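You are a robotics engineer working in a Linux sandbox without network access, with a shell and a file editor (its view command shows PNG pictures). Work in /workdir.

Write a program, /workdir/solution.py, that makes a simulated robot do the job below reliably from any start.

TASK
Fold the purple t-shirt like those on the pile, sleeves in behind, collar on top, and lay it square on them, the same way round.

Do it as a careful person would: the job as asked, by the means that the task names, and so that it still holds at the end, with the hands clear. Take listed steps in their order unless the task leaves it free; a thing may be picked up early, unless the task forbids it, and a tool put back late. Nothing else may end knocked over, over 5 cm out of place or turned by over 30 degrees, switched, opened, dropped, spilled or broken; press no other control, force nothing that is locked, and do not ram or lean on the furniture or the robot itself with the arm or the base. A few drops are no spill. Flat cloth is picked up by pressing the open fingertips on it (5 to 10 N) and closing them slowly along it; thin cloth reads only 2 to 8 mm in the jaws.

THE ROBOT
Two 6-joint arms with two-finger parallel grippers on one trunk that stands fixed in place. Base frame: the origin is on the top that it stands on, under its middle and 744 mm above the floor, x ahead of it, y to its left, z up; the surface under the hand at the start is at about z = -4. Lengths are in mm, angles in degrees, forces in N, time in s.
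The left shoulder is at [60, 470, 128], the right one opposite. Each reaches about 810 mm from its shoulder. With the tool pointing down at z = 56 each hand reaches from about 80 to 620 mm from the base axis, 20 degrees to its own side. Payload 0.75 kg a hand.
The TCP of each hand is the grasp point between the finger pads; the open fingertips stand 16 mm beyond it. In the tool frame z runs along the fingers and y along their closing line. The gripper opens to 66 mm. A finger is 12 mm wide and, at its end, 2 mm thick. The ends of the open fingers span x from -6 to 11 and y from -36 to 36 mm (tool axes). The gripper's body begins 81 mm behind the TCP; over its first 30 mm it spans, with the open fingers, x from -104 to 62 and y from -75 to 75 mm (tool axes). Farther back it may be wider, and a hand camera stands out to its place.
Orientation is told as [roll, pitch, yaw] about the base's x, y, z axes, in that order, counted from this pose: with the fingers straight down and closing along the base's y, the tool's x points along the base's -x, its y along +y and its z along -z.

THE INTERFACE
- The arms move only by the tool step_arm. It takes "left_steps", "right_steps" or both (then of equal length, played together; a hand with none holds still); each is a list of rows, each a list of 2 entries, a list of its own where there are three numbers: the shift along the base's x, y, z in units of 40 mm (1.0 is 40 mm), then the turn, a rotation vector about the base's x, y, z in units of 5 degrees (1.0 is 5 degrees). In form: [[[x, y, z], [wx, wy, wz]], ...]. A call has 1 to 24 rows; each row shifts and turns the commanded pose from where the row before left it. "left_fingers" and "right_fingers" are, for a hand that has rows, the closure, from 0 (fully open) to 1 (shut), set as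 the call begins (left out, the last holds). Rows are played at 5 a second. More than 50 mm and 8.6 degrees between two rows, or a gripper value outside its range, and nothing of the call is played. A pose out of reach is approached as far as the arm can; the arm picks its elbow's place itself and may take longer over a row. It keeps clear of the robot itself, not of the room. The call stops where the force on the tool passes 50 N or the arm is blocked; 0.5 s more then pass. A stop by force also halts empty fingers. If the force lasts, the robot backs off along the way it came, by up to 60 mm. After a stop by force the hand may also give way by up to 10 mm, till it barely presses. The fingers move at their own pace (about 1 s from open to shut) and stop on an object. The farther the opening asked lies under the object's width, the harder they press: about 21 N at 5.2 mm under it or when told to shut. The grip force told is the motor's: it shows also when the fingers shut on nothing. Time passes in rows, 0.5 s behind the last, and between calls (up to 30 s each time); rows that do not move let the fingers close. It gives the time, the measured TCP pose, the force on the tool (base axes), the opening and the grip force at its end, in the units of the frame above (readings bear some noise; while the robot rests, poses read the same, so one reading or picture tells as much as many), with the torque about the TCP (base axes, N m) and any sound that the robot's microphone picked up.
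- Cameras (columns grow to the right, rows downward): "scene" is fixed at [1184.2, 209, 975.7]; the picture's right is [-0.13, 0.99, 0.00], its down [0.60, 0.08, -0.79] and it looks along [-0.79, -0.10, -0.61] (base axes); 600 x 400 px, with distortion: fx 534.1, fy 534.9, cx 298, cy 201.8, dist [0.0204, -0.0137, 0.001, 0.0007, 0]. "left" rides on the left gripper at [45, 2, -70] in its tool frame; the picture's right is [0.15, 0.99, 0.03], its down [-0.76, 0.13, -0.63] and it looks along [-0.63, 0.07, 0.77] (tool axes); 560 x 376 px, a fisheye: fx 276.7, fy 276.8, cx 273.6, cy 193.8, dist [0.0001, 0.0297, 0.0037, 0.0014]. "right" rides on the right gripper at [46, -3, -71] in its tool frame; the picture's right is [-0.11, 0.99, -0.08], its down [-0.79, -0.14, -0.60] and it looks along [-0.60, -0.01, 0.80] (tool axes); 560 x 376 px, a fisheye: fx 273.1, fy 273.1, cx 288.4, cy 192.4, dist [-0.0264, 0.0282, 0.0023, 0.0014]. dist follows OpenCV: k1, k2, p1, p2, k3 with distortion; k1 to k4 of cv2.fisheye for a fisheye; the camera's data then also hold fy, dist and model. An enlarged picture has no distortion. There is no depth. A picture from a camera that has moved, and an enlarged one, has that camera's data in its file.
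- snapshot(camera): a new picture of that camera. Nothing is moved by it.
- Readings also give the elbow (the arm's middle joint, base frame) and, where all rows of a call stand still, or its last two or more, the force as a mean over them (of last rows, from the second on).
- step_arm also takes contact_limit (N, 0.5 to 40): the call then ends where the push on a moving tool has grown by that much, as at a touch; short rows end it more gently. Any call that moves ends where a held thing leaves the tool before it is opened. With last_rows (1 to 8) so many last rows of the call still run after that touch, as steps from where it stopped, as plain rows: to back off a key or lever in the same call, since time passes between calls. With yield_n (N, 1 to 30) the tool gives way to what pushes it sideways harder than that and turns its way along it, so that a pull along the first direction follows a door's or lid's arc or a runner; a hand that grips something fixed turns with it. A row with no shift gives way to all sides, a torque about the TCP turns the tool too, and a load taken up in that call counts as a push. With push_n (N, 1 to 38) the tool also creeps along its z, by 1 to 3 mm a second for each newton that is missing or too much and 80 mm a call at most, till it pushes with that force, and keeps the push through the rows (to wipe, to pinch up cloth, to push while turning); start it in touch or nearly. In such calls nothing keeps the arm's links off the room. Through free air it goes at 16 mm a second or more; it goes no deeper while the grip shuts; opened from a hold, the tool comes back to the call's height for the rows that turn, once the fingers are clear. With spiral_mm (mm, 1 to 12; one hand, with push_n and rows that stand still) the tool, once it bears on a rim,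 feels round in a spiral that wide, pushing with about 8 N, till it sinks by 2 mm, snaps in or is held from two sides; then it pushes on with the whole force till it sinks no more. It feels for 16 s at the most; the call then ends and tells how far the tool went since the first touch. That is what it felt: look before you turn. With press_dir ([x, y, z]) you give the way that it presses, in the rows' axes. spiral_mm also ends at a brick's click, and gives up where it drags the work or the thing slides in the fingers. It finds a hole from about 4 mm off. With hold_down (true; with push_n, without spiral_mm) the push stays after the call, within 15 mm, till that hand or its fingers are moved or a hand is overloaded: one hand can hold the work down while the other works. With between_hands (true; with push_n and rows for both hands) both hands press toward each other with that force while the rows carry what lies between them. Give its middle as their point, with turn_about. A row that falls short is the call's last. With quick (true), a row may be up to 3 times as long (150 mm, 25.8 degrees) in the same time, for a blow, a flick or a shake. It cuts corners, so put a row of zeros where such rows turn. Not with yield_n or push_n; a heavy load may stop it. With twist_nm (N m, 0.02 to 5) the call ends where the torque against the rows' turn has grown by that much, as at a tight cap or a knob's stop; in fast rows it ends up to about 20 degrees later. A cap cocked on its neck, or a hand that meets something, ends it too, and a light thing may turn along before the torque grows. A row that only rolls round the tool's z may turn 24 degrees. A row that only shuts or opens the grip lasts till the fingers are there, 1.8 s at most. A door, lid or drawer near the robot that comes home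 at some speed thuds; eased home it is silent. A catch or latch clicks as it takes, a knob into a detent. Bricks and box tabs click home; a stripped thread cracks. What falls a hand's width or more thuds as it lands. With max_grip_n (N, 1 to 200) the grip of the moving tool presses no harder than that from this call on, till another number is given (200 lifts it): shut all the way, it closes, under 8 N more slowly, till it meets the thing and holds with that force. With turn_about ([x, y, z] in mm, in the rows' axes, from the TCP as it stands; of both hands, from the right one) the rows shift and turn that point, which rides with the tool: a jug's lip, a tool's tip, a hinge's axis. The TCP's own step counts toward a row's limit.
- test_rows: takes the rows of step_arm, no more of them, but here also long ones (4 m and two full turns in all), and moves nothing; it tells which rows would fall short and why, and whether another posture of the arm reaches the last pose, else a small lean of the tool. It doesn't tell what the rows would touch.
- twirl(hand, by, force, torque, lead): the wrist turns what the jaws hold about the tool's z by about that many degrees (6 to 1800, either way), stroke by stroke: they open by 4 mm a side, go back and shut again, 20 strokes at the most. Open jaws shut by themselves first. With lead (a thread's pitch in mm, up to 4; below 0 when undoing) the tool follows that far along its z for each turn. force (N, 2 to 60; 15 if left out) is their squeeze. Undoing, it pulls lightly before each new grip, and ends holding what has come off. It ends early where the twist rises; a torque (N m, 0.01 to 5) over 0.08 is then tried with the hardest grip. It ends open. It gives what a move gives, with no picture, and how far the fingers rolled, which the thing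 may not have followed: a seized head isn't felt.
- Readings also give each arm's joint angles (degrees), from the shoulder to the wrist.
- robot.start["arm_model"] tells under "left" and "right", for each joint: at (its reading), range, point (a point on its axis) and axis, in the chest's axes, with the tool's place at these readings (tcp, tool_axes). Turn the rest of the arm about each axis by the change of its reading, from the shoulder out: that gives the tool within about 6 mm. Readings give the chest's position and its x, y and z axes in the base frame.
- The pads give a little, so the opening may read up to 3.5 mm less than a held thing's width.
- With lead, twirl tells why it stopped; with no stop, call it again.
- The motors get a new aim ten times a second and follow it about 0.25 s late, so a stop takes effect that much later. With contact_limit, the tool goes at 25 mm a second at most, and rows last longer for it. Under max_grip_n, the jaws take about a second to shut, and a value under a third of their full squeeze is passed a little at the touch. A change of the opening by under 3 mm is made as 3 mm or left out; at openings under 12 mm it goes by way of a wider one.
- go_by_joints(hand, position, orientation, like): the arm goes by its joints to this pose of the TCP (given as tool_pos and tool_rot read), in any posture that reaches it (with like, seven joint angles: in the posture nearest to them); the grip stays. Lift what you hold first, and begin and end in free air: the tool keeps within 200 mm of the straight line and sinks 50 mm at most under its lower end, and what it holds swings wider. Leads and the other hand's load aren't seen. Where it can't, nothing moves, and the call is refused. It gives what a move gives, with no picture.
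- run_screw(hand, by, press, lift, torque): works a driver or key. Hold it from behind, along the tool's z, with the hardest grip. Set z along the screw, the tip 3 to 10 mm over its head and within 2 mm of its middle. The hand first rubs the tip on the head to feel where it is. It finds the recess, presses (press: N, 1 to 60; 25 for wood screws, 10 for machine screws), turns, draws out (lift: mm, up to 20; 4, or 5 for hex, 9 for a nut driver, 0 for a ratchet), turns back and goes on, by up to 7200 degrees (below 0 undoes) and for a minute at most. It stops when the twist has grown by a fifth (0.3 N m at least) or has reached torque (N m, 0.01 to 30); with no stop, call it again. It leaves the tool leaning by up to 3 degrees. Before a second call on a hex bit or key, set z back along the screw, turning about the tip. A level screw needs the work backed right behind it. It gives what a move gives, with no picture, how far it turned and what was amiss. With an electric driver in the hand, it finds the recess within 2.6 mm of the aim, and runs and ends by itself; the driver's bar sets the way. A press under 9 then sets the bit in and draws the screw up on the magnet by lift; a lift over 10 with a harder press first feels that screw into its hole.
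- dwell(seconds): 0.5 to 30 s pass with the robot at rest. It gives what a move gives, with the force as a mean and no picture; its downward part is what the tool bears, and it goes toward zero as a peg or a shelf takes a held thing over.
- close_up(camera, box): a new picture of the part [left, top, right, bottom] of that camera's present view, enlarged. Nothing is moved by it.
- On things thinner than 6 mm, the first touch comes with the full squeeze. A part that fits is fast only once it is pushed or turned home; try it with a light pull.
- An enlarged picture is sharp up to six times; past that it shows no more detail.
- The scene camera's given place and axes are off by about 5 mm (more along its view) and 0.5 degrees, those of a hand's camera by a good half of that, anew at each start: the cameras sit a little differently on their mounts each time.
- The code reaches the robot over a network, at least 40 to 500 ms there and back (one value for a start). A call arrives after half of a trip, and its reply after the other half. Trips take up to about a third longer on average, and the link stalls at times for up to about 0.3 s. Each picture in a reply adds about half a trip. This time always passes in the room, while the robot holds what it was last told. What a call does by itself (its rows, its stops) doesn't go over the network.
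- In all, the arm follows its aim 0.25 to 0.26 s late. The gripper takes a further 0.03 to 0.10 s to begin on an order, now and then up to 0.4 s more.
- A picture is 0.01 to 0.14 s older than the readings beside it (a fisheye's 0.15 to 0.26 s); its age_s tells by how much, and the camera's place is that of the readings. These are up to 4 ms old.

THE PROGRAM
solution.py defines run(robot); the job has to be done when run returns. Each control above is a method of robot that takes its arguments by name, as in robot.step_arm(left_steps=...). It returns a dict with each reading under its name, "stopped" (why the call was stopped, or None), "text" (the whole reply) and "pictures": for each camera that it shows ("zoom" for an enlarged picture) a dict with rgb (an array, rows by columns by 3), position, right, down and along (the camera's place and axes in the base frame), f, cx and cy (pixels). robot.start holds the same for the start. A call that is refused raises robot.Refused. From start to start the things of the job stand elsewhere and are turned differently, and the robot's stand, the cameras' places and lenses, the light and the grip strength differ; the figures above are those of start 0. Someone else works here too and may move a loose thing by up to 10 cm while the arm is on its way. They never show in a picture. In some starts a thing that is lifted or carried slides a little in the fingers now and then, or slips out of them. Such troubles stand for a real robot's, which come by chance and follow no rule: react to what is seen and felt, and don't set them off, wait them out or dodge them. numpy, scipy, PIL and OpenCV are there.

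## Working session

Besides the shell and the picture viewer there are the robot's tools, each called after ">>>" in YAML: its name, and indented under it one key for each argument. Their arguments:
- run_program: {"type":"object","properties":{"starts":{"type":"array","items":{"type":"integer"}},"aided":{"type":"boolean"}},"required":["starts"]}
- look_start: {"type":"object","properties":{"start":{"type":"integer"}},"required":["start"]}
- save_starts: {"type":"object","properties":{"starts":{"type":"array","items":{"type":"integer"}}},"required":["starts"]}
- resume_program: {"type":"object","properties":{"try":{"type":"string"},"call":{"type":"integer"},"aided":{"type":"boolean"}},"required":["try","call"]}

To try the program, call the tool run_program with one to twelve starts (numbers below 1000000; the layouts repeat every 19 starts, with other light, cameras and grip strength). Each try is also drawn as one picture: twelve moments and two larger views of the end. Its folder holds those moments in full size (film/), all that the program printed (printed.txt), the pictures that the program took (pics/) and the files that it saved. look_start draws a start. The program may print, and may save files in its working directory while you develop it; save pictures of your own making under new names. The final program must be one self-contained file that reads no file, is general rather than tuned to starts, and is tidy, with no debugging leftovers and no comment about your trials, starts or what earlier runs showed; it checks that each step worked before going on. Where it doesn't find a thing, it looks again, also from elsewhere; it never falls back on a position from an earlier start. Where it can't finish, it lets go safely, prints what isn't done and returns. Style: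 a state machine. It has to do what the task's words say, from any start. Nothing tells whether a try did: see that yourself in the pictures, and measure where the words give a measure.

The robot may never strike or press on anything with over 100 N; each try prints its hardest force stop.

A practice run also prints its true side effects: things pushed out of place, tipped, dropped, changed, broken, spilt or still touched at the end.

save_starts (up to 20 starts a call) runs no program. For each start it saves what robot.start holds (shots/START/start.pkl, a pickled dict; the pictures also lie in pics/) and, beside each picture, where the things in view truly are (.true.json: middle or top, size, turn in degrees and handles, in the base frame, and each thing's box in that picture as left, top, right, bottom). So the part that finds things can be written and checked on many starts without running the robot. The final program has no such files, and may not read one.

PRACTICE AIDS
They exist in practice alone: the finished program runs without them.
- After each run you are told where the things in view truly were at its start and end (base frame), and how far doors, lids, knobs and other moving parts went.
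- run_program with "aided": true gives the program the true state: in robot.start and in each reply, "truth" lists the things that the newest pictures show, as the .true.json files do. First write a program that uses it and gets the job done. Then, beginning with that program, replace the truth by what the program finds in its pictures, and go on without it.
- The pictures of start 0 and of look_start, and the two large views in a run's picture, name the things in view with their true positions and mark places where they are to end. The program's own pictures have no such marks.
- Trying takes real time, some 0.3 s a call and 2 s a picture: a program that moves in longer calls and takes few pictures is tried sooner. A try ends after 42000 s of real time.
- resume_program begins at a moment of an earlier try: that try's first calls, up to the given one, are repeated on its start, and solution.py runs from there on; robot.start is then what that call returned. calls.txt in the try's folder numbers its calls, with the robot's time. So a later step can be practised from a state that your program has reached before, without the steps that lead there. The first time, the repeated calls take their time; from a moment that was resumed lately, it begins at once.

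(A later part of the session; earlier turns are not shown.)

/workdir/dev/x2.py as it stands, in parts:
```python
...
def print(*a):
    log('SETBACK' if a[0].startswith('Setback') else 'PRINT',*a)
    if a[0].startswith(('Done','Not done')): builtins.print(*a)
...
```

View /workdir/m_top.png

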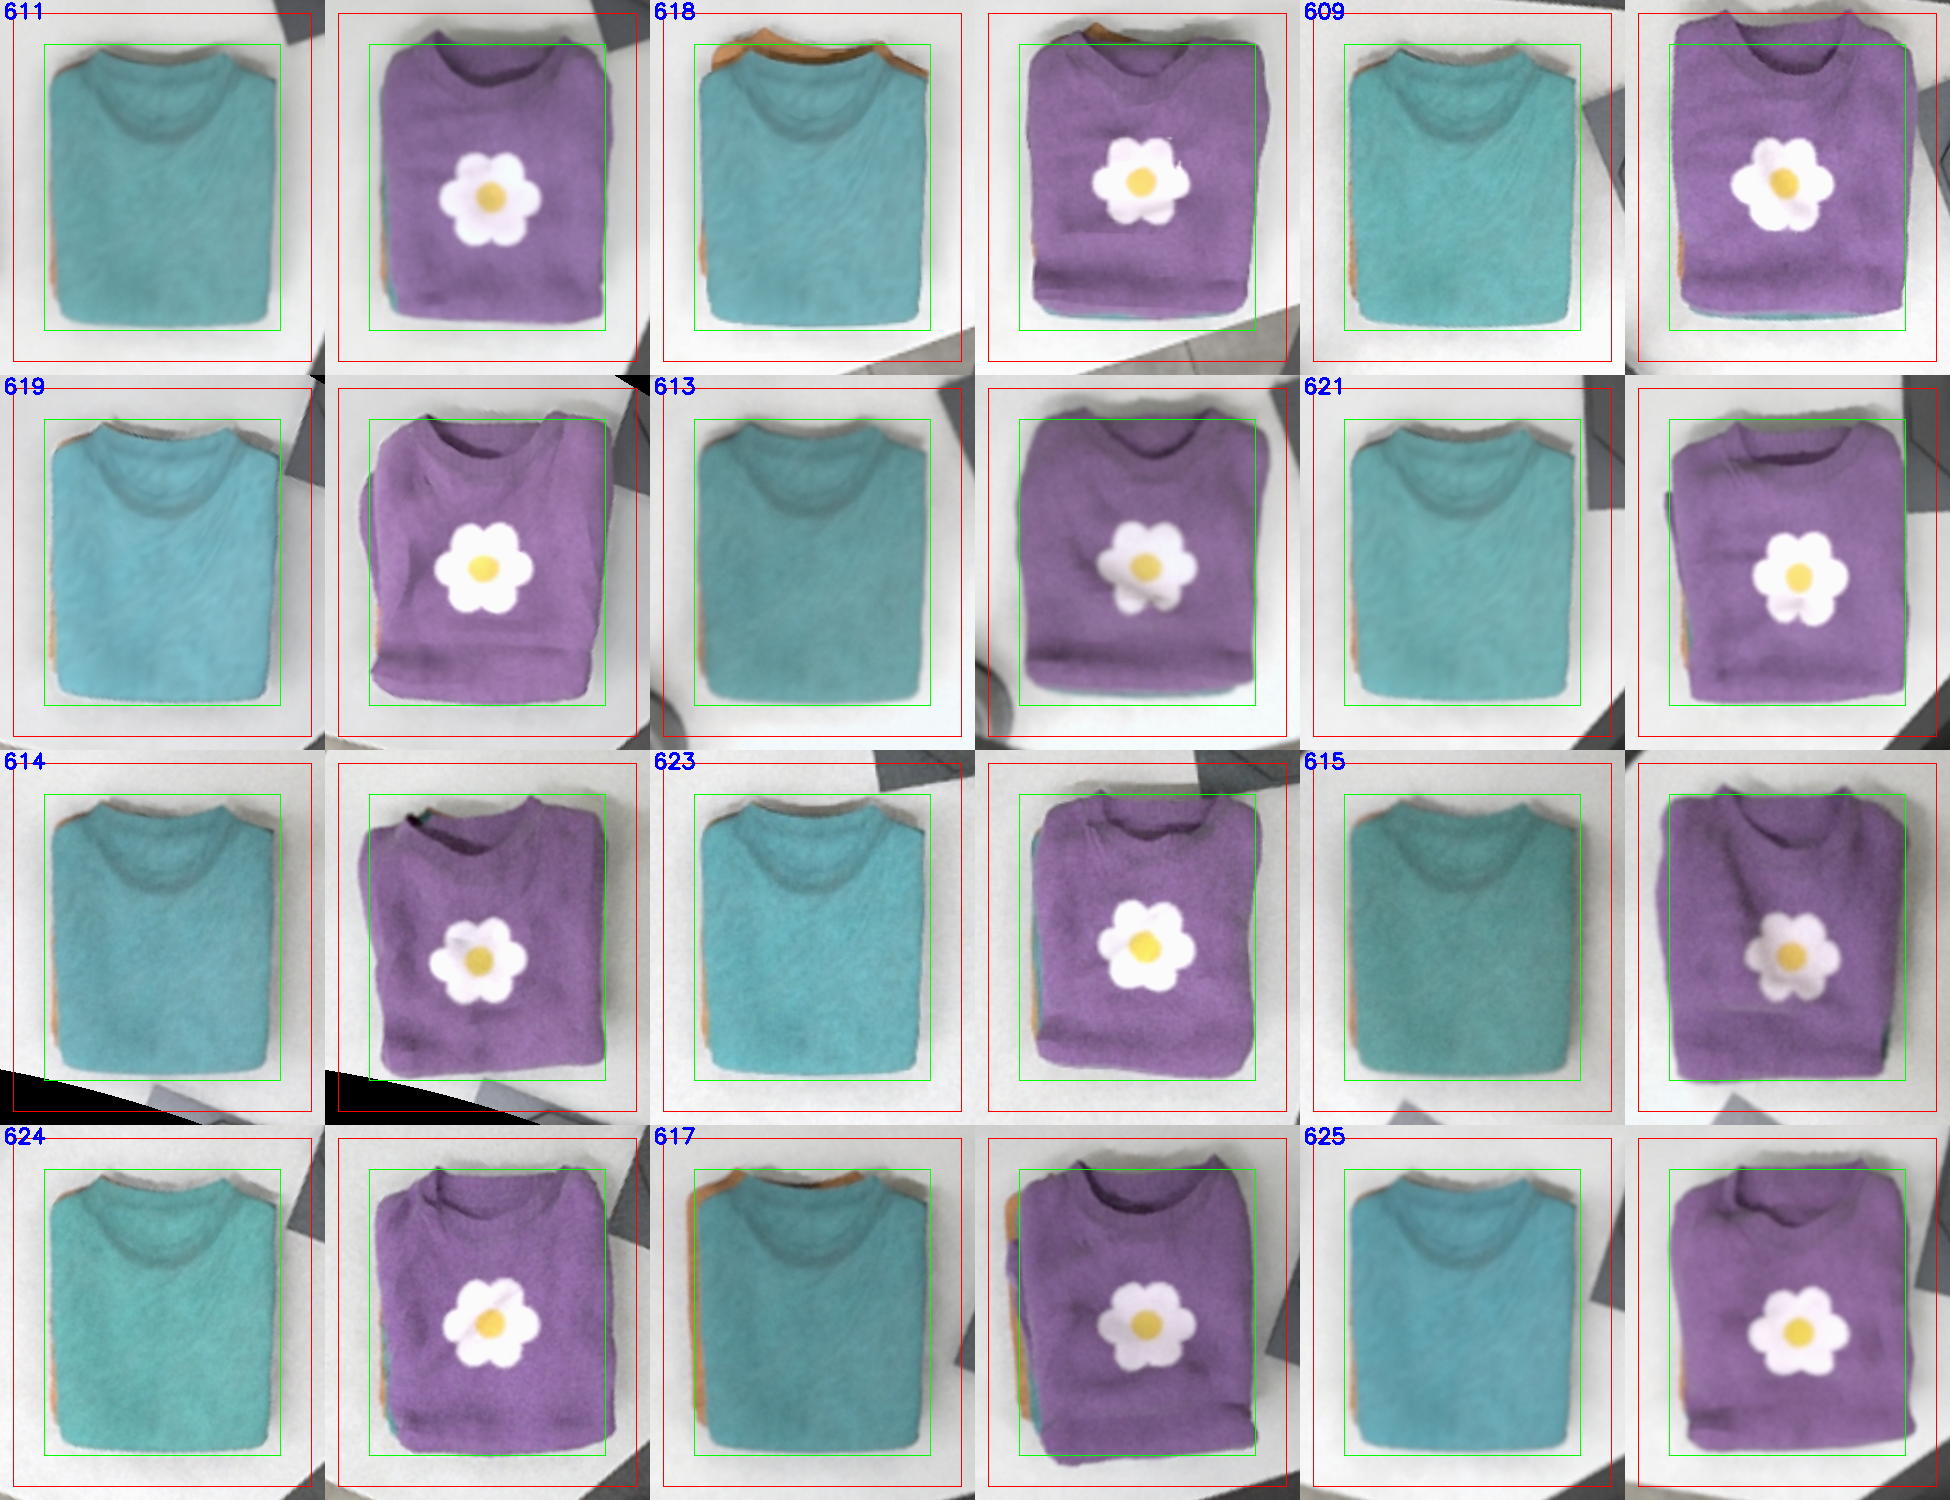

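View /workdir/m_end.png

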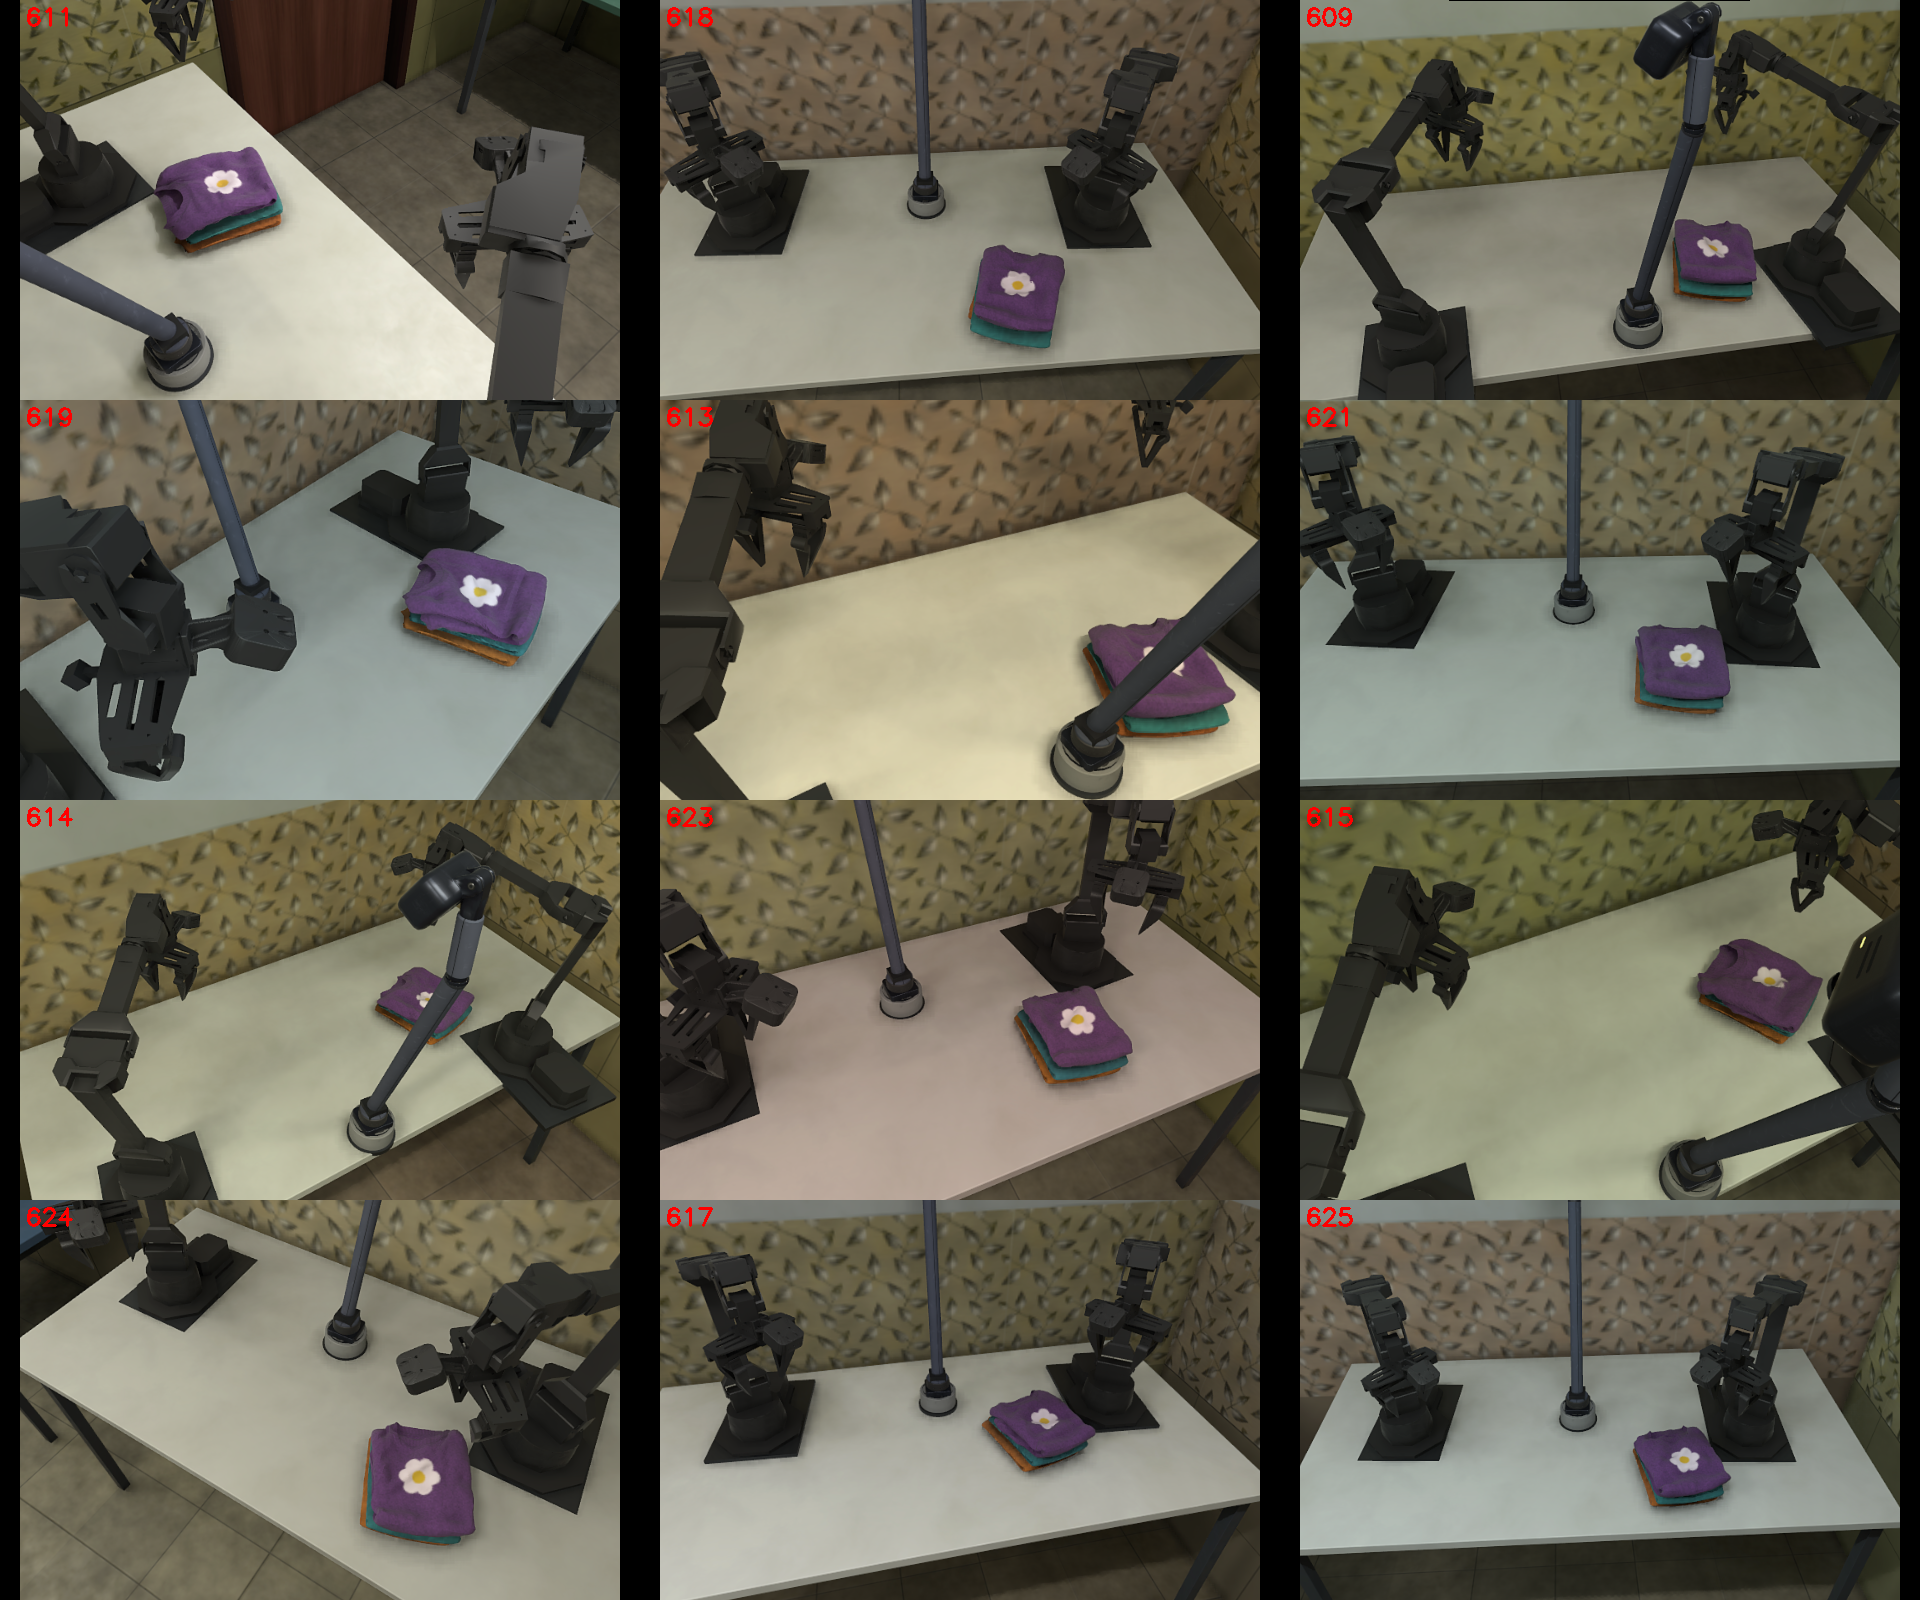

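```bash
cd /workdir; cp -r src src_v12; cmp solution.py runs/041_start625/solution.py && echo "tested file = final file"; python -c "import solution; print('imports')"; grep -nE "open\(|imread|imwrite|pickle|truth|VARIANT|debug|TODO|sleep|environ" solution.py; grep -n "#" solution.py | grep -v -- "----"; grep -n "print(" solution.py; awk '{$1="";$2="";$3=""; print}' runs/041_start*/calls.txt | sort | uniq -c | sort -rn | head
```

```text
tested file = final file
imports
1354:    def reopen(self):
92:# A pose is [x, y, z, yaw, lean x, lean y]: the point between the fingertips, the hand's turn
93:# about the vertical, and the way and the angle by which the fingers lean from straight down.
101:# Upright cylinders that the hands keep out of: x, |y|, radius, top. The pole, then an arm's foot.
103:# Balls that cover a hand: x, y, z in the tool frame, and radius.
133:    # Spreads of six joint offsets, two sags, and the camera's turn and shift on its bracket.
135:    # By how many degrees friction holds each joint back, and weight bends the shoulder and the elbow.
204:        # An arm that is stretched straight may snap through to the wrong side of its elbow.
650:# Places on the shirt are [from the hem toward the collar, to the left of its middle line].
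654:LANDMARKS = np.array([[305.0, 0.0], HALF_PATTERN[1], HALF_PATTERN[1] * [1, -1]])  # print, armpits
655:COLLAR_RISE = 10.0  # by how much the collar stands out from a folded shirt's shoulders
1082:        self.aim = np.zeros(3)  # the shift and the turn, from the pile's frame, at which the shirt is laid on it
1094:        except (Setback, ValueError) as setback:  # ValueError: an outline that cannot be measured
1126:        # The side folds give a little while the shirt hangs, so they are made narrower than the pile.
1445:        # Where the pile shows beyond its former outline, it has slid that far.
1453:        # While there are tries to spare, the stack has to keep its bounds with a margin.
1005:            print(f"The hands could not be drawn back fully: {setback}")
1095:            print(f"Setback in {state}: {setback}")
1106:            print(f"Not good enough after {step}: {', '.join(found)}")
1468:        print(self.undone)
1487:        print("Done: the purple t-shirt lies folded on the pile.")
1489:        print(f"Not done: {job.undone} ({reason}).")
   3066    step_arm
   1251    snapshot
```

View /workdir/runs/041_start619/film.png

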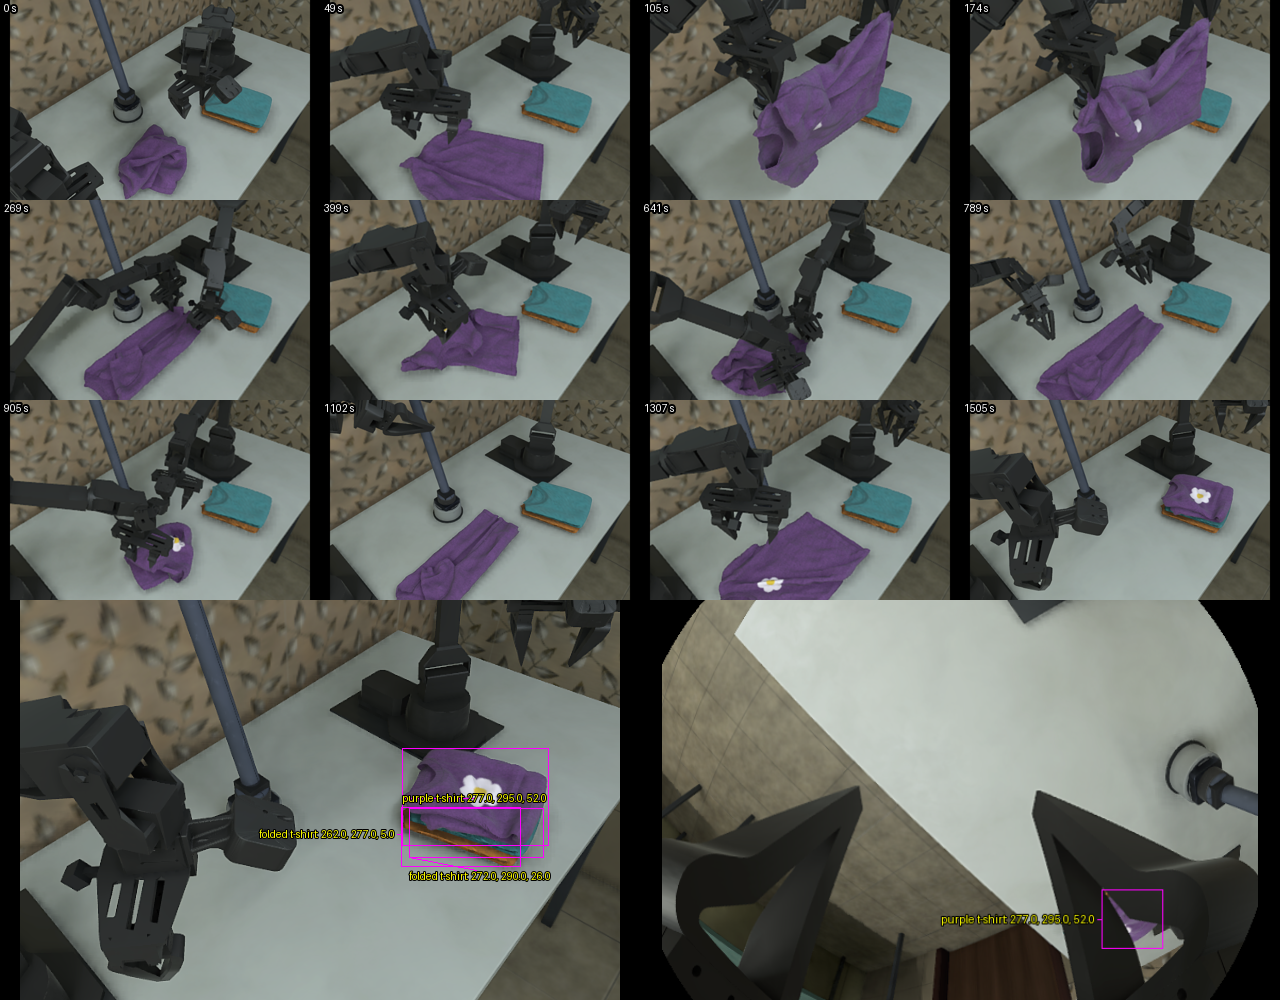

